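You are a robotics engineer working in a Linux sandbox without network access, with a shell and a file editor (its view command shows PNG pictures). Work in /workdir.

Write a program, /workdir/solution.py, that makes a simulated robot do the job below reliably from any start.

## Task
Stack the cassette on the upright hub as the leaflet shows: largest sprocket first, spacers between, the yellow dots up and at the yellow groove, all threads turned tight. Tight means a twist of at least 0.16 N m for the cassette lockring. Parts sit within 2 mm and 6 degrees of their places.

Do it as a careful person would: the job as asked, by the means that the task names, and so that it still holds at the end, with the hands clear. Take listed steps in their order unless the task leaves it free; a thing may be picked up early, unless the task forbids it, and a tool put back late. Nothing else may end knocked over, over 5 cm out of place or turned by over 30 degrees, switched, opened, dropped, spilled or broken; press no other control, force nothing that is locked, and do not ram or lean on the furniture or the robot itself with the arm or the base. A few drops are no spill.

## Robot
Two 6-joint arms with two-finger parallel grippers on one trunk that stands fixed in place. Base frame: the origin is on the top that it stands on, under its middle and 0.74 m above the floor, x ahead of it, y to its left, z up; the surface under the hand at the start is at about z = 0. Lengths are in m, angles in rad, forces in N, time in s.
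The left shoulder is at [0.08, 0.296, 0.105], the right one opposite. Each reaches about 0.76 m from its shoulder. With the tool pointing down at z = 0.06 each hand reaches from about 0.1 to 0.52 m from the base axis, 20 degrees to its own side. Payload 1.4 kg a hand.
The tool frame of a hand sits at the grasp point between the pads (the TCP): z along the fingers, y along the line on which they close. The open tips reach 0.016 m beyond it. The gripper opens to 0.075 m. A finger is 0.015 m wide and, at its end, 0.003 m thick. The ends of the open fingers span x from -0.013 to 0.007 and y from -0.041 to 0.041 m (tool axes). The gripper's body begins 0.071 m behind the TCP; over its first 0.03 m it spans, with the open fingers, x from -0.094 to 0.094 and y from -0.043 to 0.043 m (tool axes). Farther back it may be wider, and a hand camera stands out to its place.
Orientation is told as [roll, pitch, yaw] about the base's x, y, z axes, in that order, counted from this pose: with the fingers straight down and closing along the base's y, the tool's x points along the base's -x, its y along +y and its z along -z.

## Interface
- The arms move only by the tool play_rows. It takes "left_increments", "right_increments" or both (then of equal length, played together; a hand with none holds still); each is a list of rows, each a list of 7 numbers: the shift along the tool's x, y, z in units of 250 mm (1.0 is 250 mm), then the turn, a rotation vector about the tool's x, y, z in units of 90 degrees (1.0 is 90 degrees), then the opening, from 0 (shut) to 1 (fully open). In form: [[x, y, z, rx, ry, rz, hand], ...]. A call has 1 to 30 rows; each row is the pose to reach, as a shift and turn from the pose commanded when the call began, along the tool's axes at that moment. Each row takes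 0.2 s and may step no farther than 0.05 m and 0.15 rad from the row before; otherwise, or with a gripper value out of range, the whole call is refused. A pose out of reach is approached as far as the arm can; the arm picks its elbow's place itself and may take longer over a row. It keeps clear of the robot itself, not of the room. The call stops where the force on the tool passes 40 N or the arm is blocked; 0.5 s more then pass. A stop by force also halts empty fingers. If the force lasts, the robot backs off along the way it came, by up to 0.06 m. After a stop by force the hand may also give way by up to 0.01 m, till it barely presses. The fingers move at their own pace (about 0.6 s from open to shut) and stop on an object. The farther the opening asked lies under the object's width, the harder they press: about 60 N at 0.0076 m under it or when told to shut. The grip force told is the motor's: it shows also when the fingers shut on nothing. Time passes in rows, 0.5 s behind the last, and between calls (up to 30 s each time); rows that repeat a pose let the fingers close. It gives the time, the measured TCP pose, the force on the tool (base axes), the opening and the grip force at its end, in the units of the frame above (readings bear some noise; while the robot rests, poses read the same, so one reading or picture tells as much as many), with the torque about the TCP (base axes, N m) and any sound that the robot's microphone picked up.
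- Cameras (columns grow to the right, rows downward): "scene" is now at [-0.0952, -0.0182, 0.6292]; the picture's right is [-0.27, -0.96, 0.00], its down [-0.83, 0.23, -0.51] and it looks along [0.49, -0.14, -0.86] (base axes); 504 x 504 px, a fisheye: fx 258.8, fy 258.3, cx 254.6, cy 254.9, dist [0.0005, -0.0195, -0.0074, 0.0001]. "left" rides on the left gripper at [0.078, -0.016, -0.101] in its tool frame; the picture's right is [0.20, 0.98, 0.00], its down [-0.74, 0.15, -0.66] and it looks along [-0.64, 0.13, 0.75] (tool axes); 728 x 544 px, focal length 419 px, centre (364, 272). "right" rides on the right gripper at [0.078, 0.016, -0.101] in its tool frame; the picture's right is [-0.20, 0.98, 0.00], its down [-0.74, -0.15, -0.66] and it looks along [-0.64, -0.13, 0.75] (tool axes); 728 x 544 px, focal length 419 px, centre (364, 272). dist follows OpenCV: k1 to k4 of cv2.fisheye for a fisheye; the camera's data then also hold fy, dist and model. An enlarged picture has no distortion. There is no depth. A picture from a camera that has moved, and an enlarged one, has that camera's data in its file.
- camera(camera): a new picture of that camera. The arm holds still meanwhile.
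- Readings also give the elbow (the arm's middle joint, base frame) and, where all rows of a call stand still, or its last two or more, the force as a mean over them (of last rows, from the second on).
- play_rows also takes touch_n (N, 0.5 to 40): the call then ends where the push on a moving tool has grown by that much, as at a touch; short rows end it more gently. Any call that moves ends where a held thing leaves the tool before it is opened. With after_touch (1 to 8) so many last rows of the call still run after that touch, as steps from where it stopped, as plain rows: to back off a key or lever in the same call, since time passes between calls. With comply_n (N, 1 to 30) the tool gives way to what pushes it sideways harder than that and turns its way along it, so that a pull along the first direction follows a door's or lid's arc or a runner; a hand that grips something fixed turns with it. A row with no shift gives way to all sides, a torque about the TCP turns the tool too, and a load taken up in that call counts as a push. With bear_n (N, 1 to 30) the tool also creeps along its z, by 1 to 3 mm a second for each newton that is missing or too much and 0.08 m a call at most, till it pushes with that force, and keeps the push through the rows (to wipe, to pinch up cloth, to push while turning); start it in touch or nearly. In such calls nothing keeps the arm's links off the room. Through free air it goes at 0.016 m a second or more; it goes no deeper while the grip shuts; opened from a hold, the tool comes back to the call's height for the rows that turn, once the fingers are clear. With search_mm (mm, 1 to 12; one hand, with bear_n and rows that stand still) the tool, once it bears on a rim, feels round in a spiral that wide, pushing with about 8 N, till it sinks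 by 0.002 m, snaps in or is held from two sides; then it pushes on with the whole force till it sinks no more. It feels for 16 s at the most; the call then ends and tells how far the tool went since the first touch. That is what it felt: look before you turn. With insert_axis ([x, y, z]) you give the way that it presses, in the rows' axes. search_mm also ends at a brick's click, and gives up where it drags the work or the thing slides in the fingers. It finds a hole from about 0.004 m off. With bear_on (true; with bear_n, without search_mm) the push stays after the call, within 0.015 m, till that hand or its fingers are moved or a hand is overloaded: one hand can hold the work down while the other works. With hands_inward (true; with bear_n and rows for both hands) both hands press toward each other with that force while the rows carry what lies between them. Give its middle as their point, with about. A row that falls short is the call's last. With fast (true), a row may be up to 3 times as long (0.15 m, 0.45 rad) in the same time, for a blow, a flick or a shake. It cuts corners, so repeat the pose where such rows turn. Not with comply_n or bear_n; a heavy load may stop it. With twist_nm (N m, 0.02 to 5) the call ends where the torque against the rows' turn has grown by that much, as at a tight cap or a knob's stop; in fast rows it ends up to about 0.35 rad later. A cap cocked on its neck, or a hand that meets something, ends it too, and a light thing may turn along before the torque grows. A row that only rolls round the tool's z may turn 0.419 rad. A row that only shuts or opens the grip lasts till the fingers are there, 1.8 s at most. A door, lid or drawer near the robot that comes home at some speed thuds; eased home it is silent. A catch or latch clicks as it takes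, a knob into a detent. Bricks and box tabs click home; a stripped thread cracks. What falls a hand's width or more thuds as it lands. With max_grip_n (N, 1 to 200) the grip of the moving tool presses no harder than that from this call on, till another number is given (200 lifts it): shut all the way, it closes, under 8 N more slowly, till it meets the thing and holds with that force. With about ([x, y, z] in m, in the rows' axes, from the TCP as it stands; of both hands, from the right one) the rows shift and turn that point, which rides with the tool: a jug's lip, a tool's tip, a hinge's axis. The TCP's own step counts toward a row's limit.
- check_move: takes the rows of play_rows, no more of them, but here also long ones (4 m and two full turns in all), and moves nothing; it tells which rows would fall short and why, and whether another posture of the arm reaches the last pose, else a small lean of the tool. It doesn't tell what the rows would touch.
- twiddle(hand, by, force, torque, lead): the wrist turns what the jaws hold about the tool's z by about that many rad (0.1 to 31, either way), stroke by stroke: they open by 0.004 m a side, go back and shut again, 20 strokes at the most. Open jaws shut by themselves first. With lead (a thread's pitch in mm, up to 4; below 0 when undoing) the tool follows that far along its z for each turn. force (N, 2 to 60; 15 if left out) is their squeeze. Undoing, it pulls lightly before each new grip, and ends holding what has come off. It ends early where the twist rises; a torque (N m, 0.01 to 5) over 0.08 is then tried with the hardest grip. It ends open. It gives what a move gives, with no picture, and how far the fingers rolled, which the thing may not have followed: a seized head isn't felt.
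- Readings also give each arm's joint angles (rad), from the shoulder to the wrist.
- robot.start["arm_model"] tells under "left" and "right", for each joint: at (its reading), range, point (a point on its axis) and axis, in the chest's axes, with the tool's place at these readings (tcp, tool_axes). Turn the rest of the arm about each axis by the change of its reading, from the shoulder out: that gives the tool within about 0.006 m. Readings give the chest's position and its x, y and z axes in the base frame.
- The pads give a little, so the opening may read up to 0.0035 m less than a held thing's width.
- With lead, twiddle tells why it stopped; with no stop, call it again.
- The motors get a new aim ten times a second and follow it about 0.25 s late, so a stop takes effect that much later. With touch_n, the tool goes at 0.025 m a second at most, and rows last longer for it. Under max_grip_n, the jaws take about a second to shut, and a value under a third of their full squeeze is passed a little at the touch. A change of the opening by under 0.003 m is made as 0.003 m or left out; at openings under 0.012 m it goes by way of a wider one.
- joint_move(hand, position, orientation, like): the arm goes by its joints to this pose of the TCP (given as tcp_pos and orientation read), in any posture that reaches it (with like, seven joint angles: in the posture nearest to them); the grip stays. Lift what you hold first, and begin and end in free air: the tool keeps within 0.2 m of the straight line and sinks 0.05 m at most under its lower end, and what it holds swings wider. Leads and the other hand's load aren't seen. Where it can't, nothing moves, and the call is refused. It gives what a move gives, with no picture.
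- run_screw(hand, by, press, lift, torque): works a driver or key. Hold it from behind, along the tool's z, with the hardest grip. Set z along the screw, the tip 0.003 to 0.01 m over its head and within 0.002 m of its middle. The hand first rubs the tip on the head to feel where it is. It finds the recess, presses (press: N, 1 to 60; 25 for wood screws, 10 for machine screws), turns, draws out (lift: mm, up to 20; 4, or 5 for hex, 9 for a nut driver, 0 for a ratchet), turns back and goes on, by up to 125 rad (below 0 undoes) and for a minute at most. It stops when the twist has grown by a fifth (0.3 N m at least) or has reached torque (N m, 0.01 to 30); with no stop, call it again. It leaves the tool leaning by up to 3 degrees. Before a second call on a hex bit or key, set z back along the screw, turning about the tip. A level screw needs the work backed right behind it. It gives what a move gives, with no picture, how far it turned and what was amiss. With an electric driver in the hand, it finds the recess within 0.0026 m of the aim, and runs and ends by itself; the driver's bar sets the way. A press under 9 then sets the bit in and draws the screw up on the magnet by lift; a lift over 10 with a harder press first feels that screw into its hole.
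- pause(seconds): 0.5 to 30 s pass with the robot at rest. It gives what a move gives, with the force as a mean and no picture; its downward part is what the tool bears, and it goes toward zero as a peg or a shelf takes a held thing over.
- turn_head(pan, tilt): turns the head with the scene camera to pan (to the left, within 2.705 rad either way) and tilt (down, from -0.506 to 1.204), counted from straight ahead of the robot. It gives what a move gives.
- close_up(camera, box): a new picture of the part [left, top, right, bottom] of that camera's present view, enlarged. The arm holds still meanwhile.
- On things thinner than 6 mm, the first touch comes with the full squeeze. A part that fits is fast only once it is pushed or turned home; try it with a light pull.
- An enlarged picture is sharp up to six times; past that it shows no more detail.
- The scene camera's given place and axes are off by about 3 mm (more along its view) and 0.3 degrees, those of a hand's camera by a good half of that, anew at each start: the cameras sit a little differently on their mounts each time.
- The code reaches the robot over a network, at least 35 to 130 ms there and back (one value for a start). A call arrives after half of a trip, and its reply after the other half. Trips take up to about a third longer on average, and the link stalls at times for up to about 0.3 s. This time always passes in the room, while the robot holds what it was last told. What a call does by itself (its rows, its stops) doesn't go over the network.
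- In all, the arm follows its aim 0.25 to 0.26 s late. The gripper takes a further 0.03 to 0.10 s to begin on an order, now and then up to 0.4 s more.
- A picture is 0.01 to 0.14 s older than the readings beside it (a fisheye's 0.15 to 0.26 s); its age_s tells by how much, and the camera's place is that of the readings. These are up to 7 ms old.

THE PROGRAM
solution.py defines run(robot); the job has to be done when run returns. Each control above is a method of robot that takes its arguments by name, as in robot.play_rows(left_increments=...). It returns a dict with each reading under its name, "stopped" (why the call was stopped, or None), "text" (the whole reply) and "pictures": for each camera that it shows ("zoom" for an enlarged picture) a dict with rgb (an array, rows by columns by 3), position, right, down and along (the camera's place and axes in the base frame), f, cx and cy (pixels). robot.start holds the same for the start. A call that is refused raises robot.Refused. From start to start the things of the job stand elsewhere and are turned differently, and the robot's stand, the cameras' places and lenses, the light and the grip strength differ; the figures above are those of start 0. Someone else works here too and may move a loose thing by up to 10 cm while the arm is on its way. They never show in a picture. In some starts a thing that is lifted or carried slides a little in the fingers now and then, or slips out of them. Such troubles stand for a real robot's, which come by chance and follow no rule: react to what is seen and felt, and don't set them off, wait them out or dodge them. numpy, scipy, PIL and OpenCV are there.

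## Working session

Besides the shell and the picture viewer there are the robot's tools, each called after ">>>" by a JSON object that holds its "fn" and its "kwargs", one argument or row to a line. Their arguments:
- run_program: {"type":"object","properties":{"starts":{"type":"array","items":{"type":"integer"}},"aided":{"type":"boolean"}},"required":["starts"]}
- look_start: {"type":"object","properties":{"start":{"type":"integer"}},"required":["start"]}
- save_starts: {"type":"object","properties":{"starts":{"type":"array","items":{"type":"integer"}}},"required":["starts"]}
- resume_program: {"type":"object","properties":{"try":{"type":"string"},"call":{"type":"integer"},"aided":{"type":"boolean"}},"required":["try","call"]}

Start 0 reads:
time: 0.0
left_tcp_pos: [0.3877, 0.2206, 0.1285]
left_orientation: [0.002, 0.024, 0.0]
left_wrist_force: [-1.6, -0.1, 0.3]
left_ft_torque: [0.03, -0.02, -0.03]
left_gripper_width: 0.0751
left_gripper_force: 0.1
left_joint angles: [0.209, 0.45, 0.0, 1.262, 1.454, 1.567, 0.209]
left_elbow: [0.192, 0.272, 0.3429]
right_tcp_pos: [0.3974, -0.297, 0.121]
right_orientation: [0.007, 0.029, 0.014]
right_wrist_force: [0.2, -0.2, 0.2]
right_ft_torque: [0.0, 0.0, 0.0]
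right_gripper_width: 0.0751
right_gripper_force: 0.1
right_joint angles: [0.007, 0.461, 0.0, 1.278, 1.433, 1.564, -0.007]
right_elbow: [0.1968, -0.2989, 0.3419]
chest position: [0.0001, 0.0, 0.105]
chest axes: [[1.0, 0.0, 0.0], [0.0, 1.0, 0.0], [0.0, 0.0, 1.0]]
head pan, tilt: [-0.274, 1.037]
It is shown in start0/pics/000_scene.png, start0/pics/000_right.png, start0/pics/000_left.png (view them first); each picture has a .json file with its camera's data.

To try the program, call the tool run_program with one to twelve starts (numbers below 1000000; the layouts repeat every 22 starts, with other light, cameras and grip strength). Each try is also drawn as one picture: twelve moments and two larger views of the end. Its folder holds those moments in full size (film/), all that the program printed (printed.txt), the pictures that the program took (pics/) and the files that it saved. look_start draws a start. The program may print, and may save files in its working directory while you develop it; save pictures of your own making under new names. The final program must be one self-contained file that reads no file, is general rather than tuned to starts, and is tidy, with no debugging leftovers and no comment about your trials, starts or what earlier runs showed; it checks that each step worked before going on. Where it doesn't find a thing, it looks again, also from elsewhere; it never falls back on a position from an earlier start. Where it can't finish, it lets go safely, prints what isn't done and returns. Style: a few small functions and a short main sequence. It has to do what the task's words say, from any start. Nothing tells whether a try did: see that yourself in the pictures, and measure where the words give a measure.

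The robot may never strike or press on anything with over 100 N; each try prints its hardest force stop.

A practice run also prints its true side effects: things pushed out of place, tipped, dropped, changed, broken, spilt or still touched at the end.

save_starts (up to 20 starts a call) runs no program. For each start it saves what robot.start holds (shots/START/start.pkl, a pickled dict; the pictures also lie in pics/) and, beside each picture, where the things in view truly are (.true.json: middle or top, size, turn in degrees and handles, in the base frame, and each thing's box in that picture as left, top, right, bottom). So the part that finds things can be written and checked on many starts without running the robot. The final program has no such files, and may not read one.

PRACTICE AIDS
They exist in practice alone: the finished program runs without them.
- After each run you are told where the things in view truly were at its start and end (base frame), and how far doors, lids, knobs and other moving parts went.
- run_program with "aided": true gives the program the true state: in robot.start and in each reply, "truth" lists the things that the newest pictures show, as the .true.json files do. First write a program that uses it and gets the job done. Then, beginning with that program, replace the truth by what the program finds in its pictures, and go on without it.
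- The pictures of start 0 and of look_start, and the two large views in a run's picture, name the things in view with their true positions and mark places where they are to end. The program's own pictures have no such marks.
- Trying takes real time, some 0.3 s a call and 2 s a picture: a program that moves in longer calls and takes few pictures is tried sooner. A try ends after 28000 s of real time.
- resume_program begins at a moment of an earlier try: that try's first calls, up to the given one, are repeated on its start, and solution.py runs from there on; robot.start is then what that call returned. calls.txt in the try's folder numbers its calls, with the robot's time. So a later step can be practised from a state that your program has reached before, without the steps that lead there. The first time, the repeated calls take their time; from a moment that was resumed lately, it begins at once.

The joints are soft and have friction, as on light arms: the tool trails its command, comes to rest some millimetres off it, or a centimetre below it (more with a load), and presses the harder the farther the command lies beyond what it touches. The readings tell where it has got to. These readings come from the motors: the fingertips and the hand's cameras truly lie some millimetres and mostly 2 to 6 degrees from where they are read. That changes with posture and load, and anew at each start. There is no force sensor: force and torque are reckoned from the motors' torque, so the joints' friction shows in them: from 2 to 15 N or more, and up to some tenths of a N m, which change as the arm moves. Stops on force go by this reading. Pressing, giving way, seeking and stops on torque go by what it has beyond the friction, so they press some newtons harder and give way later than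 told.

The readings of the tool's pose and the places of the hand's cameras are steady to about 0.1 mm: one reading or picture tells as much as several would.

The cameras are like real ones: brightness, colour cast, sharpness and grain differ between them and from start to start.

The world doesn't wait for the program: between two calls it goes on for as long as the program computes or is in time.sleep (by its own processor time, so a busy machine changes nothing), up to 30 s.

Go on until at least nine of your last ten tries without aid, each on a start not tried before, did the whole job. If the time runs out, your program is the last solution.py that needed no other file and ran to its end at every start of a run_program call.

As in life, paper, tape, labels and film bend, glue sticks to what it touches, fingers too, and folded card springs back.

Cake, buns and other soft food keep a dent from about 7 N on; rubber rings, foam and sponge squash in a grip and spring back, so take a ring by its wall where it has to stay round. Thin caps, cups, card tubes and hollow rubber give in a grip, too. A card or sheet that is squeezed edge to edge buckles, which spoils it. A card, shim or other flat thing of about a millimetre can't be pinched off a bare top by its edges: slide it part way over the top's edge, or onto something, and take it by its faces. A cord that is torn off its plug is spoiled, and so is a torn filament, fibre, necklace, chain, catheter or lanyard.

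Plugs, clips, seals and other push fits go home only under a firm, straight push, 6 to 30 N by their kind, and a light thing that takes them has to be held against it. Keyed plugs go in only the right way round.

```bash
cd /workdir; ls -laR . | head -50; cat start0/pics/*.json; nproc; free -g; python3 -c "import cv2, scipy, numpy; print(cv2.__version__, scipy.__version__, numpy.__version__)"
```

```text
.:
total 16
drwxr-xr-x  4 agent agent 4096 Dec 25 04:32 .
drwxr-xr-x 22 root  root  4096 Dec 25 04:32 ..
drwxr-xr-x  2 agent agent 4096 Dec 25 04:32 pics
drwxr-xr-x  3 agent agent 4096 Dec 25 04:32 start0

./pics:
total 8
drwxr-xr-x 2 agent agent 4096 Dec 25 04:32 .
drwxr-xr-x 4 agent agent 4096 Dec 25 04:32 ..

./start0:
total 12
drwxr-xr-x 3 agent agent 4096 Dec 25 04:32 .
drwxr-xr-x 4 agent agent 4096 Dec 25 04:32 ..
drwxr-xr-x 2 agent agent 4096 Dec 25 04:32 pics

./start0/pics:
total 1324
drwxr-xr-x 2 agent agent   4096 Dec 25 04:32 .
drwxr-xr-x 3 agent agent   4096 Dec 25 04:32 ..
-rw-r--r-- 1 agent agent    198 Jan  1  1970 000_left.json
-rw-r--r-- 1 agent agent 490954 Jan  1  1970 000_left.png
-rw-r--r-- 1 agent agent    199 Jan  1  1970 000_right.json
-rw-r--r-- 1 agent agent 446922 Jan  1  1970 000_right.png
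-rw-r--r-- 1 agent agent    275 Jan  1  1970 000_scene.json
-rw-r--r-- 1 agent agent 391129 Jan  1  1970 000_scene.png
{"position": [0.3123, 0.2045, 0.2314], "right": [-0.2036, 0.9791, 0.0077], "down": [0.7554, 0.1521, 0.6374], "along": [0.6229, 0.1356, -0.7705], "f": 418.6, "cx": 364.0, "cy": 272.0, "age_s": 0.018}{"position": [0.3229, -0.2828, 0.2252], "right": [0.1887, 0.9821, 0.002], "down": [0.7612, -0.1475, 0.6315], "along": [0.6205, -0.1177, -0.7754], "f": 418.6, "cx": 364.0, "cy": 272.0, "age_s": 0.016}{"position": [-0.0952, -0.0182, 0.6292], "right": [-0.2711, -0.9626, 0.0], "down": [-0.8285, 0.2333, -0.5091], "along": [0.49, -0.138, -0.8607], "f": 258.8, "cx": 254.6, "cy": 254.9, "fy": 258.3, "dist": [0.0005, -0.0195, -0.0074, 0.0001], "model": "fisheye", "age_s": 0.225}2
               total        used        free      shared  buff/cache   available
Mem:               3           0           3           0           0           3
Swap:              0           0           0
4.12.0 1.16.1 2.3.5
```

View /workdir/start0/pics/000_scene.png

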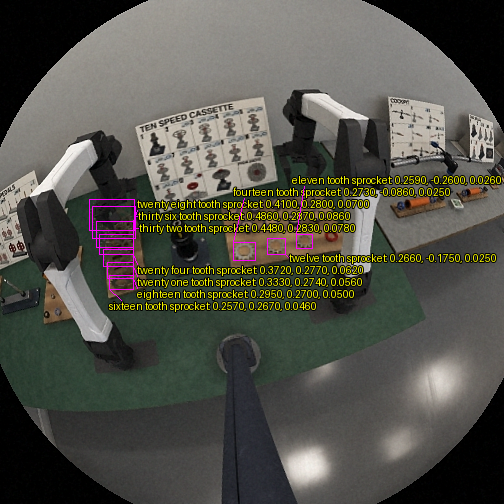

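View /workdir/start0/pics/000_right.png

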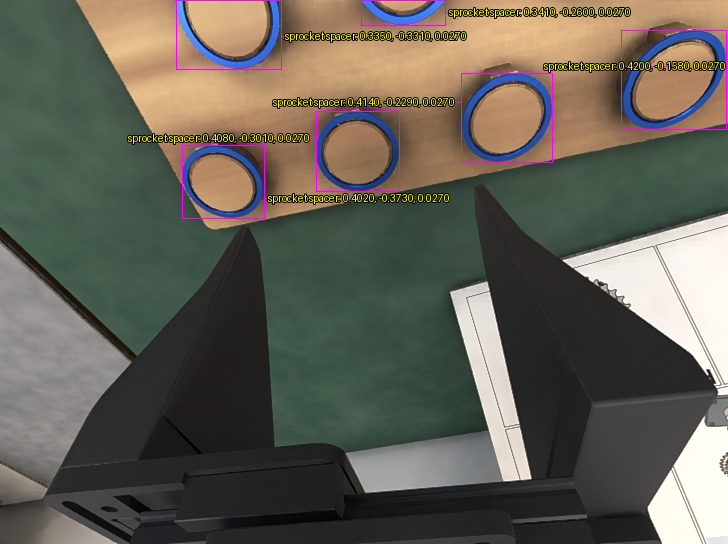

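View /workdir/start0/pics/000_left.png

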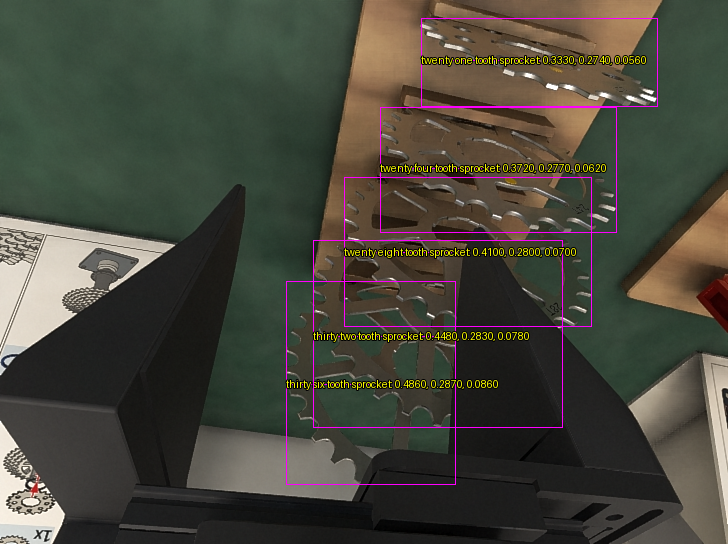

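>>> {"fn": "save_starts", "kwargs": {
  "starts": [0,1,2,3,4,5,6,7,8,9,10,11,12,13,14,15,16,17,18,19]
}}

```text
shots/0: start.pkl, pics/000_scene.true.json, pics/000_right.true.json, pics/000_left.true.json
shots/1: start.pkl, pics/000_scene.true.json, pics/000_right.true.json, pics/000_left.true.json
shots/2: start.pkl, pics/000_scene.true.json, pics/000_right.true.json, pics/000_left.true.json
shots/3: start.pkl, pics/000_scene.true.json, pics/000_right.true.json, pics/000_left.true.json
shots/4: start.pkl, pics/000_scene.true.json, pics/000_right.true.json, pics/000_left.true.json
shots/5: start.pkl, pics/000_scene.true.json, pics/000_right.true.json, pics/000_left.true.json
shots/6: start.pkl, pics/000_scene.true.json, pics/000_right.true.json, pics/000_left.true.json
shots/7: start.pkl, pics/000_scene.true.json, pics/000_right.true.json, pics/000_left.true.json
shots/8: start.pkl, pics/000_scene.true.json, pics/000_right.true.json, pics/000_left.true.json
shots/9: start.pkl, pics/000_scene.true.json, pics/000_right.true.json, pics/000_left.true.json
shots/10: start.pkl, pics/000_scene.true.json, pics/000_right.true.json, pics/000_left.true.json
shots/11: start.pkl, pics/000_scene.true.json, pics/000_right.true.json, pics/000_left.true.json
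shots/12: start.pkl, pics/000_scene.true.json, pics/000_right.true.json, pics/000_left.true.json
shots/13: start.pkl, pics/000_scene.true.json, pics/000_right.true.json, pics/000_left.true.json
shots/14: start.pkl, pics/000_scene.true.json, pics/000_right.true.json, pics/000_left.true.json
shots/15: start.pkl, pics/000_scene.true.json, pics/000_right.true.json, pics/000_left.true.json
shots/16: start.pkl, pics/000_scene.true.json, pics/000_right.true.json, pics/000_left.true.json
shots/17: start.pkl, pics/000_scene.true.json, pics/000_right.true.json, pics/000_left.true.json
shots/18: start.pkl, pics/000_scene.true.json, pics/000_right.true.json, pics/000_left.true.json
shots/19: start.pkl, pics/000_scene.true.json, pics/000_right.true.json, pics/000_left.true.json
```

>>> {"fn": "look_start", "kwargs": {
  "start": 1
}}

```text
time: 0.0
left_tcp_pos: [0.3965, 0.2968, 0.1134]
left_orientation: [-0.003, 0.025, 0.0]
left_wrist_force: [0.8, 0.2, 0.0]
left_ft_torque: [-0.03, -0.02, -0.04]
left_gripper_width: 0.0751
left_gripper_force: 0.1
left_joint angles: [0.007, 0.449, 0.0, 1.325, 1.393, 1.567, 0.007]
left_elbow: [0.1939, 0.2992, 0.3428]
right_tcp_pos: [0.1873, -0.6278, 0.1202]
right_orientation: [-0.012, 0.002, -0.004]
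right_wrist_force: [0.3, 0.9, 0.0]
right_ft_torque: [-0.02, -0.01, -0.01]
right_gripper_width: 0.0751
right_gripper_force: 0.0
right_joint angles: [-1.086, 0.37, 0.0, 1.405, 1.356, 1.578, -1.084]
right_elbow: [0.114, -0.4021, 0.351]
chest position: [-0.0, -0.0, 0.1049]
chest axes: [[1.0, 0.0, 0.0], [0.0, 1.0, 0.0], [0.0, 0.0, 1.0]]
head pan, tilt: [-0.555, 1.178]
pictures: runs/002_start1/pics/000_scene.png, runs/002_start1/pics/000_right.png, runs/002_start1/pics/000_left.png
```

```bash
cd /workdir; ls shots/0 shots/0/pics; cat shots/0/pics/000_scene.true.json; echo; cat shots/0/pics/000_right.true.json; echo; python3 -c "
import pickle
d=pickle.load(open('shots/0/start.pkl','rb'))
for k,v in d.items():
    if k=='pictures':
        for c in v: print(c,{a:b for a,b in v[c].items() if a!='rgb'})
    else: print(k,v)
"
```

```text
shots/0:
pics
start.pkl

shots/0/pics:
000_left.json
000_left.png
000_left.true.json
000_right.json
000_right.png
000_right.true.json
000_scene.json
000_scene.png
000_scene.true.json
{"time_s": 0.0, "things": [{"name": "thirty six tooth sprocket", "centre": [0.486, 0.287, 0.086], "size": [0.149, 0.149, 0.002], "yaw": 95.0, "tilt": 89, "foot_top_z": [0.012, 0.161], "box": [89, 199, 134, 230]}, {"name": "thirty two tooth sprocket", "centre": [0.448, 0.283, 0.078], "size": [0.133, 0.133, 0.002], "yaw": 95.0, "tilt": 89, "foot_top_z": [0.012, 0.145], "box": [92, 206, 135, 238]}, {"name": "sprocket spacer", "centre": [0.42, -0.158, 0.027], "size": [0.041, 0.04, 0.002], "yaw": -95.0, "tilt": 0, "foot_top_z": [0.026, 0.028]}, {"name": "twenty eight tooth sprocket", "centre": [0.41, 0.28, 0.07], "size": [0.117, 0.117, 0.002], "yaw": 95.0, "tilt": 89, "foot_top_z": [0.012, 0.129], "box": [96, 221, 133, 247]}, {"name": "sprocket spacer", "centre": [0.414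, -0.229, 0.027], "size": [0.041, 0.04, 0.002], "yaw": -95.0, "tilt": 0, "foot_top_z": [0.026, 0.028]}, {"name": "twenty four tooth sprocket", "centre": [0.372, 0.277, 0.062], "size": [0.101, 0.101, 0.002], "yaw": 95.0, "tilt": 89, "foot_top_z": [0.012, 0.113], "box": [99, 234, 133, 254]}, {"name": "sprocket spacer", "centre": [0.408, -0.301, 0.027], "size": [0.041, 0.04, 0.002], "yaw": -95.0, "tilt": 0, "foot_top_z": [0.026, 0.028]}, {"name": "twenty one tooth sprocket", "centre": [0.333, 0.274, 0.056], "size": [0.089, 0.088, 0.002], "yaw": 95.0, "tilt": 90, "foot_top_z": [0.012, 0.1], "box": [103, 249, 133, 266]}, {"name": "sprocket spacer", "centre": [0.402, -0.373, 0.027], "size": [0.041, 0.04, 0.002], "yaw": -95.0, "tilt": 0, "foot_top_z": [0.026, 0.028]}, {"name": "eighteen tooth sprocket", "centre": [0.295, 0.27, 0.05], "size": [0.077, 0.076, 0.002], "yaw": 95.0, "tilt": 90, "foot_top_z": [0.012, 0.088], "box": [107, 262, 133, 278]}, {"name": "sixteen tooth sprocket", "centre": [0.257, 0.267, 0.046], "size": [0.069, 0.068, 0.002], "yaw": 95.0, "tilt": 90, "foot_top_z": [0.012, 0.08], "box": [109, 275, 133, 289]}, {"name": "fourteen tooth sprocket", "centre": [0.273, -0.086, 0.025], "size": [0.061, 0.06, 0.002], "yaw": -95.0, "tilt": 0, "foot_top_z": [0.024, 0.026], "box": [233, 242, 255, 260]}, {"name": "sprocket spacer", "centre": [0.341, -0.26, 0.027], "size": [0.041, 0.04, 0.002], "yaw": -95.0, "tilt": 0, "foot_top_z": [0.026, 0.028]}, {"name": "twelve tooth sprocket", "centre": [0.266, -0.175, 0.025], "size": [0.053, 0.052, 0.002], "yaw": -95.0, "tilt": 0, "foot_top_z": [0.024, 0.026], "box": [267, 238, 285, 254]}, {"name": "sprocket spacer", "centre": [0.335, -0.331, 0.027], "size": [0.041, 0.04, 0.002], "yaw": -95.0, "tilt": 0, "foot_top_z": [0.026, 0.028]},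 {"name": "eleven tooth sprocket", "centre": [0.259, -0.26, 0.026], "size": [0.049, 0.049, 0.003], "yaw": -95.0, "tilt": 0, "foot_top_z": [0.024, 0.027], "box": [296, 234, 312, 248]}]}
{"time_s": 0.0, "things": [{"name": "thirty six tooth sprocket", "centre": [0.486, 0.287, 0.086], "size": [0.149, 0.149, 0.002], "yaw": 95.0, "tilt": 89, "foot_top_z": [0.012, 0.161]}, {"name": "thirty two tooth sprocket", "centre": [0.448, 0.283, 0.078], "size": [0.133, 0.133, 0.002], "yaw": 95.0, "tilt": 89, "foot_top_z": [0.012, 0.145]}, {"name": "sprocket spacer", "centre": [0.42, -0.158, 0.027], "size": [0.041, 0.04, 0.002], "yaw": -95.0, "tilt": 0, "foot_top_z": [0.026, 0.028], "box": [621, 30, 726, 129]}, {"name": "twenty eight tooth sprocket", "centre": [0.41, 0.28, 0.07], "size": [0.117, 0.117, 0.002], "yaw": 95.0, "tilt": 89, "foot_top_z": [0.012, 0.129]}, {"name": "sprocket spacer", "centre": [0.414, -0.229, 0.027], "size": [0.041, 0.04, 0.002], "yaw": -95.0, "tilt": 0, "foot_top_z": [0.026, 0.028], "box": [461, 73, 552, 162]}, {"name": "twenty four tooth sprocket", "centre": [0.372, 0.277, 0.062], "size": [0.101, 0.101, 0.002], "yaw": 95.0, "tilt": 89, "foot_top_z": [0.012, 0.113]}, {"name": "sprocket spacer", "centre": [0.408, -0.301, 0.027], "size": [0.041, 0.04, 0.002], "yaw": -95.0, "tilt": 0, "foot_top_z": [0.026, 0.028], "box": [316, 111, 399, 191]}, {"name": "twenty one tooth sprocket", "centre": [0.333, 0.274, 0.056], "size": [0.089, 0.088, 0.002], "yaw": 95.0, "tilt": 90, "foot_top_z": [0.012, 0.1]}, {"name": "sprocket spacer", "centre": [0.402, -0.373, 0.027], "size": [0.041, 0.04, 0.002], "yaw": -95.0, "tilt": 0, "foot_top_z": [0.026, 0.028], "box": [182, 145, 264, 218]}, {"name": "eighteen tooth sprocket", "centre": [0.295, 0.27, 0.05], "size": [0.077, 0.076, 0.002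], "yaw": 95.0, "tilt": 90, "foot_top_z": [0.012, 0.088]}, {"name": "sixteen tooth sprocket", "centre": [0.257, 0.267, 0.046], "size": [0.069, 0.068, 0.002], "yaw": 95.0, "tilt": 90, "foot_top_z": [0.012, 0.08]}, {"name": "fourteen tooth sprocket", "centre": [0.273, -0.086, 0.025], "size": [0.061, 0.06, 0.002], "yaw": -95.0, "tilt": 0, "foot_top_z": [0.024, 0.026]}, {"name": "sprocket spacer", "centre": [0.341, -0.26, 0.027], "size": [0.041, 0.04, 0.002], "yaw": -95.0, "tilt": 0, "foot_top_z": [0.026, 0.028], "box": [361, 0, 445, 25]}, {"name": "twelve tooth sprocket", "centre": [0.266, -0.175, 0.025], "size": [0.053, 0.052, 0.002], "yaw": -95.0, "tilt": 0, "foot_top_z": [0.024, 0.026]}, {"name": "sprocket spacer", "centre": [0.335, -0.331, 0.027], "size": [0.041, 0.04, 0.002], "yaw": -95.0, "tilt": 0, "foot_top_z": [0.026, 0.028], "box": [176, 0, 281, 69]}, {"name": "eleven tooth sprocket", "centre": [0.259, -0.26, 0.026], "size": [0.049, 0.049, 0.003], "yaw": -95.0, "tilt": 0, "foot_top_z": [0.024, 0.027]}]}
stopped None
text time: 0.0
left_tcp_pos: [0.3877, 0.2206, 0.1285]
left_orientation: [0.002, 0.024, 0.0]
left_wrist_force: [-1.6, -0.1, 0.3]
left_ft_torque: [0.03, -0.02, -0.03]
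left_gripper_width: 0.0751
left_gripper_force: 0.1
left_joint angles: [0.209, 0.45, 0.0, 1.262, 1.454, 1.567, 0.209]
left_elbow: [0.192, 0.272, 0.3429]
right_tcp_pos: [0.3974, -0.297, 0.121]
right_orientation: [0.007, 0.029, 0.014]
right_wrist_force: [0.2, -0.2, 0.2]
right_ft_torque: [0.0, 0.0, 0.0]
right_gripper_width: 0.0751
right_gripper_force: 0.1
right_joint angles: [0.007, 0.461, 0.0, 1.278, 1.433, 1.564, -0.007]
right_elbow: [0.1968, -0.2989, 0.3419]
chest position: [0.0001, 0.0, 0.105]
chest axes: [[1.0, 0.0, 0.0], [0.0, 1.0, 0.0], [0.0, 0.0, 1.0]]
head pan, tilt: [-0.274, 1.037]
time 0.0
left_tcp_pos [0.3877, 0.2206, 0.1285]
left_orientation [0.002, 0.024, 0.0]
left_wrist_force [-1.6, -0.1, 0.3]
left_ft_torque [0.03, -0.02, -0.03]
left_gripper_width 0.0751
left_gripper_force 0.1
left_joint angles [0.209, 0.45, 0.0, 1.262, 1.454, 1.567, 0.209]
left_elbow [0.192, 0.272, 0.3429]
right_tcp_pos [0.3974, -0.297, 0.121]
right_orientation [0.007, 0.029, 0.014]
right_wrist_force [0.2, -0.2, 0.2]
right_ft_torque [0.0, 0.0, 0.0]
right_gripper_width 0.0751
right_gripper_force 0.1
right_joint angles [0.007, 0.461, 0.0, 1.278, 1.433, 1.564, -0.007]
right_elbow [0.1968, -0.2989, 0.3419]
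chest position [0.0001, 0.0, 0.105]
chest axes [[1.0, 0.0, 0.0], [0.0, 1.0, 0.0], [0.0, 0.0, 1.0]]
head pan, tilt [-0.274, 1.037]
scene {'position': array([-0.0952, -0.0182,  0.6292]), 'right': array([-0.2711, -0.9626,  0.    ]), 'down': array([-0.8285,  0.2333, -0.5091]), 'along': array([ 0.49  , -0.138 , -0.8607]), 'f': 258.8, 'cx': 254.6, 'cy': 254.9, 'fy': 258.3, 'dist': array([ 0.0005, -0.0195, -0.0074,  0.0001]), 'model': 'fisheye', 'age_s': 0.225}
right {'position': array([ 0.3229, -0.2828,  0.2252]), 'right': array([0.1887, 0.9821, 0.002 ]), 'down': array([ 0.7612, -0.1475,  0.6315]), 'along': array([ 0.6205, -0.1177, -0.7754]), 'f': 418.6, 'cx': 364.0, 'cy': 272.0, 'age_s': 0.016}
left {'position': array([0.3123, 0.2045, 0.2314]), 'right': array([-0.2036,  0.9791,  0.0077]), 'down': array([0.7554, 0.1521, 0.6374]), 'along': array([ 0.6229,  0.1356, -0.7705]), 'f': 418.6, 'cx': 364.0, 'cy': 272.0, 'age_s': 0.018}
arm_model {'left': {'at': [0.20874, 0.4496, 0.0, 1.2624, 1.45368, 1.56678, 0.20892], 'range': [[-2.58309, 3.01942], [-1.53589, 2.05949], [0.0, 0.0], [0.03491, 3.05433], [-1.53589, 1.53589], [0.03491, 3.10669], [-2.05949, 2.05949]], 'point': [[0.06, 0.3, -0.0409], [0.0796, 0.2958, 0.0], [0.0796, 0.2958, 0.0], [0.1918, 0.2721, 0.2378], [0.4373, 0.22, 0.2628], [0.4742, 0.2122, 0.1878], [0.4347, 0.2205, 0.1535]], 'axis': [[0.0, 0.0, -1.0], [0.2073, 0.9783, 0.0], [0.0, 0.0, 0.0], [0.2073, 0.9783, 0.0], [0.2073, 0.9783, 0.0], [0.978, -0.2072, -0.024], [0.0243, -0.0011, 0.9997]], 'slides': [False, False, False, False, False, False, False], 'tcp': [0.3876, 0.2206, 0.0236], 'tool_axes': [[-0.9997, -0.0002, 0.0243], [-0.0002, 1.0, 0.0011], [-0.0243, 0.0011, -0.9997]]}, 'right': {'at': [0.00646, 0.46007, 0.0, 1.2781, 1.43344, 1.56347, -0.00716], 'range': [[-2.58309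, 3.01942], [-1.53589, 2.05949], [0.0, 0.0], [0.03491, 3.05433], [-1.53589, 1.53589], [0.03491, 3.10669], [-2.05949, 2.05949]], 'point': [[0.06, -0.3, -0.0409], [0.08, -0.2998, 0.0], [0.08, -0.2998, 0.0], [0.1972, -0.2991, 0.2366], [0.4488, -0.2974, 0.255], [0.486, -0.2972, 0.1798], [0.4455, -0.2972, 0.1457]], 'axis': [[0.0, 0.0, 1.0], [-0.0065, 1.0, 0.0], [0.0, 0.0, 0.0], [-0.0065, 1.0, 0.0], [-0.0065, 1.0, 0.0], [-0.9995, -0.0065, 0.0299], [-0.03, 0.0071, -0.9995]], 'slides': [False, False, False, False, False, False, False], 'tcp': [0.3976, -0.2969, 0.0161], 'tool_axes': [[-0.9995, -0.0137, 0.0299], [-0.0135, 0.9999, 0.0075], [-0.03, 0.0071, -0.9995]]}}
```

View /workdir/shots/0/pics/000_scene.png

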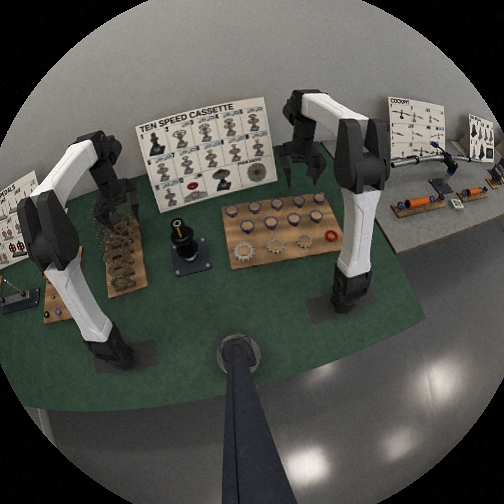

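View /workdir/runs/002_start1/pics/000_scene.png

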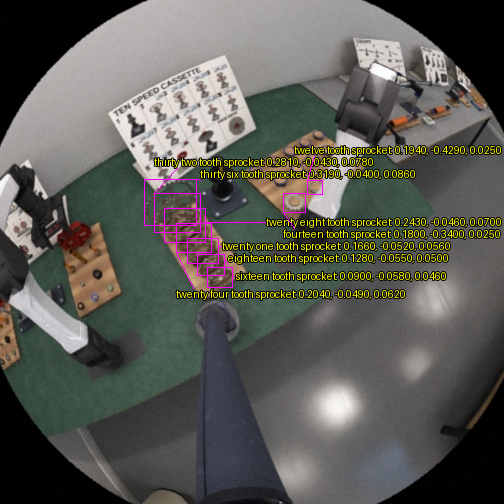

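>>> {"fn": "save_starts", "kwargs": {
  "starts": [20,21,22,23]
}}

```text
shots/20: start.pkl, pics/000_scene.true.json, pics/000_right.true.json, pics/000_left.true.json
shots/21: start.pkl, pics/000_scene.true.json, pics/000_right.true.json, pics/000_left.true.json
shots/22: start.pkl, pics/000_scene.true.json, pics/000_right.true.json, pics/000_left.true.json
shots/23: start.pkl, pics/000_scene.true.json, pics/000_right.true.json, pics/000_left.true.json
```

```bash
cd /workdir; mkdir -p tmp; cat > tmp/mont.py <<'E'
import cv2, numpy as np, json, pickle
ims=[]
for s in range(24):
    im=cv2.imread(f'shots/{s}/pics/000_scene.png')
    cv2.putText(im,str(s),(10,30),0,1,(0,255,255),2)
    ims.append(im)
    th={}
    for c in ('scene','left','right'):
        try:
            for t in json.load(open(f'shots/{s}/pics/000_{c}.true.json'))['things']:
                th[(t['name'],tuple(t['centre']))]=t
        except Exception as e: print(e)
    d=pickle.load(open(f'shots/{s}/start.pkl','rb'))
    print(s, d['left_tcp_pos'], d['right_tcp_pos'], d['head pan, tilt'], d['pictures']['scene']['position'], d['chest position'])
    for k,t in th.items():
        if 'spacer' not in k[0] and k[0].split()[0] in('thirty','sixteen','fourteen','eleven') or 'sprocket' not in k[0]: print('    ',t['name'],t['centre'],t['yaw'],t['tilt'])
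for k in range(2):
    rows=[np.hstack(ims[k*12+r*4:k*12+r*4+4]) for r in range(3)]
    cv2.imwrite(f'tmp/m{k}.png',np.vstack(rows))
E
python3 tmp/mont.py
```

```text
0 [0.3877, 0.2206, 0.1285] [0.3974, -0.297, 0.121] [-0.274, 1.037] [-0.0952 -0.0182  0.6292] [0.0001, 0.0, 0.105]
     thirty six tooth sprocket [0.486, 0.287, 0.086] 95.0 89
     thirty two tooth sprocket [0.448, 0.283, 0.078] 95.0 89
     sixteen tooth sprocket [0.257, 0.267, 0.046] 95.0 90
     fourteen tooth sprocket [0.273, -0.086, 0.025] -95.0 0
     eleven tooth sprocket [0.259, -0.26, 0.026] -95.0 0
1 [0.3965, 0.2968, 0.1134] [0.1873, -0.6278, 0.1202] [-0.555, 1.178] [-0.111  -0.0303  0.6205] [-0.0, -0.0, 0.1049]
     thirty six tooth sprocket [0.319, -0.04, 0.086] 94.0 89
     thirty two tooth sprocket [0.281, -0.043, 0.078] 94.0 89
     sixteen tooth sprocket [0.09, -0.058, 0.046] 94.0 90
     fourteen tooth sprocket [0.18, -0.34, 0.025] -81.0 0
     eleven tooth sprocket [0.206, -0.513, 0.026] -81.0 0
     cassette lockring [0.219, -0.597, 0.025] -81.0 0
2 [0.3972, 0.2971, 0.1134] [0.3976, -0.2973, 0.1203] [-0.534, 0.792] [-0.0903 -0.0412  0.6475] [-0.0001, 0.0, 0.1048]
     thirty six tooth sprocket [0.444, 0.132, 0.086] 73.0 89
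     thirty two tooth sprocket [0.407, 0.143, 0.078] 73.0 89
     sixteen tooth sprocket [0.224, 0.199, 0.046] 73.0 90
     fourteen tooth sprocket [0.232, -0.153, 0.025] -100.0 0
     eleven tooth sprocket [0.202, -0.325, 0.026] -100.0 0
     amber reflector [0.35, 0.423, 0.039] -90.0 0
3 [0.3978, 0.2969, 0.1137] [0.3985, -0.2974, 0.1204] [0.016, 0.771] [-0.078   0.0013  0.6492] [0.0001, -0.0001, 0.1053]
     thirty six tooth sprocket [0.368, 0.136, 0.086] 73.0 89
     thirty two tooth sprocket [0.331, 0.147, 0.078] 73.0 89
     sixteen tooth sprocket [0.148, 0.203, 0.046] 73.0 90
     fourteen tooth sprocket [0.234, -0.174, 0.025] -92.0 0
4 [0.3969, 0.297, 0.1142] [0.1984, -0.5245, 0.1209] [-0.557, 0.728] [-0.0889 -0.0443  0.6527] [-0.0, -0.0, 0.105]
     thirty six tooth sprocket [0.39, -0.043, 0.086] 59.0 89
     thirty two tooth sprocket [0.357, -0.023, 0.078] 59.0 89
     sixteen tooth sprocket [0.193, 0.075, 0.046] 59.0 90
     fourteen tooth sprocket [0.191, -0.361, 0.025] -92.0 0
5 [0.3054, 0.2977, 0.1287] [0.398, -0.2973, 0.1201] [-0.278, 1.201] [-0.1063 -0.0154  0.6192] [-0.0001, -0.0001, 0.1049]
     thirty six tooth sprocket [0.415, 0.208, 0.086] 118.0 89
     thirty two tooth sprocket [0.381, 0.19, 0.078] 118.0 89
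     sixteen tooth sprocket [0.212, 0.1, 0.046] 118.0 90
     fourteen tooth sprocket [0.204, -0.223, 0.025] -84.0 0
     cassette lockring [0.23, -0.482, 0.025] -84.0 0
6 [0.3977, 0.2965, 0.1094] [0.3988, -0.297, 0.119] [-0.559, 1.201] [-0.1126 -0.0297  0.6192] [0.0, -0.0001, 0.1052]
     thirty six tooth sprocket [0.327, 0.131, 0.086] 94.0 89
     thirty two tooth sprocket [0.289, 0.128, 0.078] 94.0 89
     sixteen tooth sprocket [0.098, 0.114, 0.046] 94.0 90
     fourteen tooth sprocket [0.242, -0.27, 0.025] -81.0 0
7 [0.3975, 0.2969, 0.1109] [0.3979, -0.2971, 0.1196] [-0.642, 1.129] [-0.111  -0.0366  0.6233] [0.0, 0.0, 0.1051]
     thirty six tooth sprocket [0.424, 0.043, 0.086] 102.0 89
     thirty two tooth sprocket [0.387, 0.035, 0.078] 102.0 89
     sixteen tooth sprocket [0.2, -0.005, 0.046] 102.0 90
     fourteen tooth sprocket [0.188, -0.321, 0.025] -91.0 0
     eleven tooth sprocket [0.186, -0.496, 0.026] -91.0 0
     cassette lockring [0.184, -0.581, 0.025] -91.0 0
     red pedal body [0.425, 0.275, 0.06] -90.0 0
     bronze sleeve [0.35, 0.275, 0.053] -90.0 0
     amber reflector [0.35, 0.327, 0.039] -90.0 0
8 [0.3973, 0.2967, 0.1137] [0.3979, -0.297, 0.1206] [-0.084, 0.833] [-0.0812 -0.0066  0.6442] [0.0002, -0.0, 0.1049]
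     thirty six tooth sprocket [0.409, 0.187, 0.086] 119.0 89
     thirty two tooth sprocket [0.375, 0.168, 0.078] 119.0 89
     sixteen tooth sprocket [0.208, 0.074, 0.046] 119.0 90
     fourteen tooth sprocket [0.246, -0.224, 0.025] -103.0 0
     cassette lockring [0.189, -0.478, 0.025] -103.0 0
     amber reflector [0.35, 0.323, 0.039] -90.0 0
     red pedal body [0.425, 0.375, 0.06] -90.0 0
9 [0.397, 0.297, 0.1319] [0.3977, -0.2969, 0.1204] [-0.267, 1.025] [-0.0942 -0.018   0.6301] [-0.0, 0.0, 0.1049]
     thirty six tooth sprocket [0.506, 0.307, 0.086] 90.0 89
     thirty two tooth sprocket [0.467, 0.307, 0.078] 90.0 89
     sixteen tooth sprocket [0.276, 0.308, 0.046] 90.0 90
     fourteen tooth sprocket [0.206, -0.063, 0.025] -91.0 0
     eleven tooth sprocket [0.201, -0.238, 0.026] -91.0 0
     cassette lockring [0.199, -0.323, 0.025] -91.0 0
     spacer board [0.274, -0.197, 0.015] -91.0 0
10 [0.397, 0.297, 0.121] [0.1825, -0.5319, 0.1263] [-0.442, 1.063] [-0.1008 -0.0281  0.6274] [0.0001, -0.0, 0.1049]
     thirty six tooth sprocket [0.313, 0.044, 0.086] 102.0 89
     thirty two tooth sprocket [0.275, 0.036, 0.078] 102.0 89
     sixteen tooth sprocket [0.088, -0.003, 0.046] 102.0 90
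     fourteen tooth sprocket [0.177, -0.354, 0.025] -91.0 0
11 [0.3984, 0.2966, 0.1136] [0.3973, -0.2968, 0.1216] [-0.351, 1.201] [-0.1075 -0.0191  0.6191] [0.0, 0.0001, 0.1051]
     thirty six tooth sprocket [0.378, 0.181, 0.086] 95.0 89
     thirty two tooth sprocket [0.34, 0.178, 0.078] 95.0 89
     sixteen tooth sprocket [0.149, 0.162, 0.046] 95.0 90
     fourteen tooth sprocket [0.241, -0.174, 0.025] -91.0 0
12 [0.3963, 0.297, 0.112] [0.3982, -0.2972, 0.119] [0.091, 0.853] [-0.0823  0.0071  0.6426] [-0.0001, 0.0001, 0.105]
     thirty six tooth sprocket [0.316, 0.075, 0.086] 64.0 89
     thirty two tooth sprocket [0.282, 0.092, 0.078] 64.0 89
     sixteen tooth sprocket [0.11, 0.176, 0.046] 64.0 90
     fourteen tooth sprocket [0.269, -0.223, 0.025] -109.0 0
13 [0.3964, 0.2967, 0.1133] [0.2758, -0.4581, 0.1187] [-0.208, 0.99] [-0.0913 -0.0145  0.6324] [-0.0, -0.0001, 0.1051]
     thirty six tooth sprocket [0.468, 0.111, 0.086] 71.0 89
     thirty two tooth sprocket [0.432, 0.123, 0.078] 71.0 89
     sixteen tooth sprocket [0.251, 0.187, 0.046] 71.0 90
     fourteen tooth sprocket [0.181, -0.279, 0.025] -79.0 0
14 [0.3987, 0.2968, 0.1183] [0.3975, -0.297, 0.1213] [-0.232, 1.201] [-0.1056 -0.0128  0.6191] [-0.0, 0.0, 0.1049]
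     thirty six tooth sprocket [0.377, 0.1, 0.086] 88.0 89
     thirty two tooth sprocket [0.339, 0.102, 0.078] 88.0 89
     sixteen tooth sprocket [0.147, 0.108, 0.046] 88.0 90
     fourteen tooth sprocket [0.28, -0.248, 0.025] -106.0 0
15 [0.3977, 0.2969, 0.1133] [0.3983, -0.2968, 0.1195] [0.141, 0.794] [-0.0799  0.0113  0.6472] [-0.0001, 0.0001, 0.1051]
     thirty six tooth sprocket [0.35, 0.157, 0.086] 108.0 89
     thirty two tooth sprocket [0.314, 0.145, 0.078] 108.0 89
     sixteen tooth sprocket [0.132, 0.085, 0.046] 108.0 90
     fourteen tooth sprocket [0.227, -0.18, 0.025] -92.0 0
16 [0.3988, 0.2995, 0.1233] [0.3067, -0.2975, 0.1257] [-0.885, 0.771] [-0.1081 -0.0634  0.6492] [0.0, 0.0001, 0.1051]
     thirty six tooth sprocket [0.382, -0.173, 0.086] 102.0 89
     thirty two tooth sprocket [0.345, -0.181, 0.078] 102.0 89
     sixteen tooth sprocket [0.158, -0.222, 0.046] 102.0 90
     fourteen tooth sprocket [0.129, -0.539, 0.025] -115.0 0
     cassette lockring [0.02, -0.775, 0.025] -115.0 0
     pedal leaflet [0.549, 0.275, 0.133] -90.0 0
     red pedal body [0.375, 0.525, 0.06] -90.0 0
     amber reflector [0.3, 0.077, 0.039] -90.0 0
     left pedal board [0.28, 0.525, 0.021] -90.0 0
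     red pedal body [0.375, 0.025, 0.06] -90.0 0
17 [0.3987, 0.2994, 0.1405] [0.3977, -0.2972, 0.1208] [-0.068, 1.101] [-0.0971 -0.0044  0.625 ] [0.0001, 0.0001, 0.105]
     thirty six tooth sprocket [0.452, 0.294, 0.086] 121.0 88
     thirty two tooth sprocket [0.418, 0.274, 0.078] 121.0 89
     sixteen tooth sprocket [0.255, 0.174, 0.047] 121.0 90
     fourteen tooth sprocket [0.284, -0.101, 0.025] -88.0 0
18 [0.3985, 0.2972, 0.115] [0.1848, -0.5308, 0.1207] [-0.323, 1.031] [-0.0959 -0.0214  0.6295] [0.0, -0.0001, 0.105]
     thirty six tooth sprocket [0.452, -0.024, 0.086] 93.0 89
     thirty two tooth sprocket [0.414, -0.026, 0.078] 93.0 89
     sixteen tooth sprocket [0.223, -0.036, 0.046] 93.0 90
     fourteen tooth sprocket [0.169, -0.358, 0.025] -85.0 0
19 [0.3972, 0.2971, 0.1122] [0.398, -0.2974, 0.1191] [-0.583, 0.675] [-0.0883 -0.0472  0.6572] [0.0001, -0.0001, 0.1049]
     thirty six tooth sprocket [0.41, 0.102, 0.086] 86.0 89
     thirty two tooth sprocket [0.372, 0.105, 0.078] 86.0 89
     sixteen tooth sprocket [0.181, 0.118, 0.046] 86.0 90
     fourteen tooth sprocket [0.242, -0.252, 0.025] -89.0 0
20 [0.3986, 0.2971, 0.1143] [0.3955, -0.2968, 0.1226] [-0.035, 0.677] [-0.0742 -0.003   0.6571] [-0.0, 0.0001, 0.1049]
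     thirty six tooth sprocket [0.394, 0.154, 0.086] 90.0 89
     thirty two tooth sprocket [0.356, 0.155, 0.078] 90.0 89
     sixteen tooth sprocket [0.165, 0.156, 0.046] 90.0 90
     fourteen tooth sprocket [0.179, -0.157, 0.025] -84.0 0
21 [0.3979, 0.297, 0.114] [0.3977, -0.2968, 0.1212] [-0.112, 0.731] [-0.0769 -0.0094  0.6525] [0.0002, -0.0002, 0.105]
     thirty six tooth sprocket [0.446, 0.13, 0.086] 112.0 89
     thirty two tooth sprocket [0.411, 0.115, 0.078] 112.0 89
     sixteen tooth sprocket [0.234, 0.043, 0.046] 112.0 90
     fourteen tooth sprocket [0.196, -0.248, 0.025] -77.0 0
22 [0.3875, 0.2207, 0.1286] [0.3974, -0.297, 0.1212] [0.241, 1.042] [-0.0949  0.0159  0.629 ] [0.0001, 0.0002, 0.1049]
     thirty six tooth sprocket [0.486, 0.287, 0.086] 95.0 89
     thirty two tooth sprocket [0.448, 0.283, 0.078] 95.0 89
     sixteen tooth sprocket [0.257, 0.267, 0.046] 95.0 90
     fourteen tooth sprocket [0.273, -0.086, 0.025] -95.0 0
23 [0.3966, 0.297, 0.1134] [0.1875, -0.6279, 0.1201] [-0.396, 1.201] [-0.1085 -0.0216  0.6191] [-0.0001, -0.0001, 0.105]
     thirty six tooth sprocket [0.319, -0.04, 0.086] 94.0 89
     thirty two tooth sprocket [0.281, -0.043, 0.078] 94.0 89
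     sixteen tooth sprocket [0.09, -0.058, 0.046] 94.0 90
     fourteen tooth sprocket [0.18, -0.34, 0.025] -81.0 0
     eleven tooth sprocket [0.206, -0.513, 0.026] -81.0 0
     cassette lockring [0.219, -0.597, 0.025] -81.0 0
```

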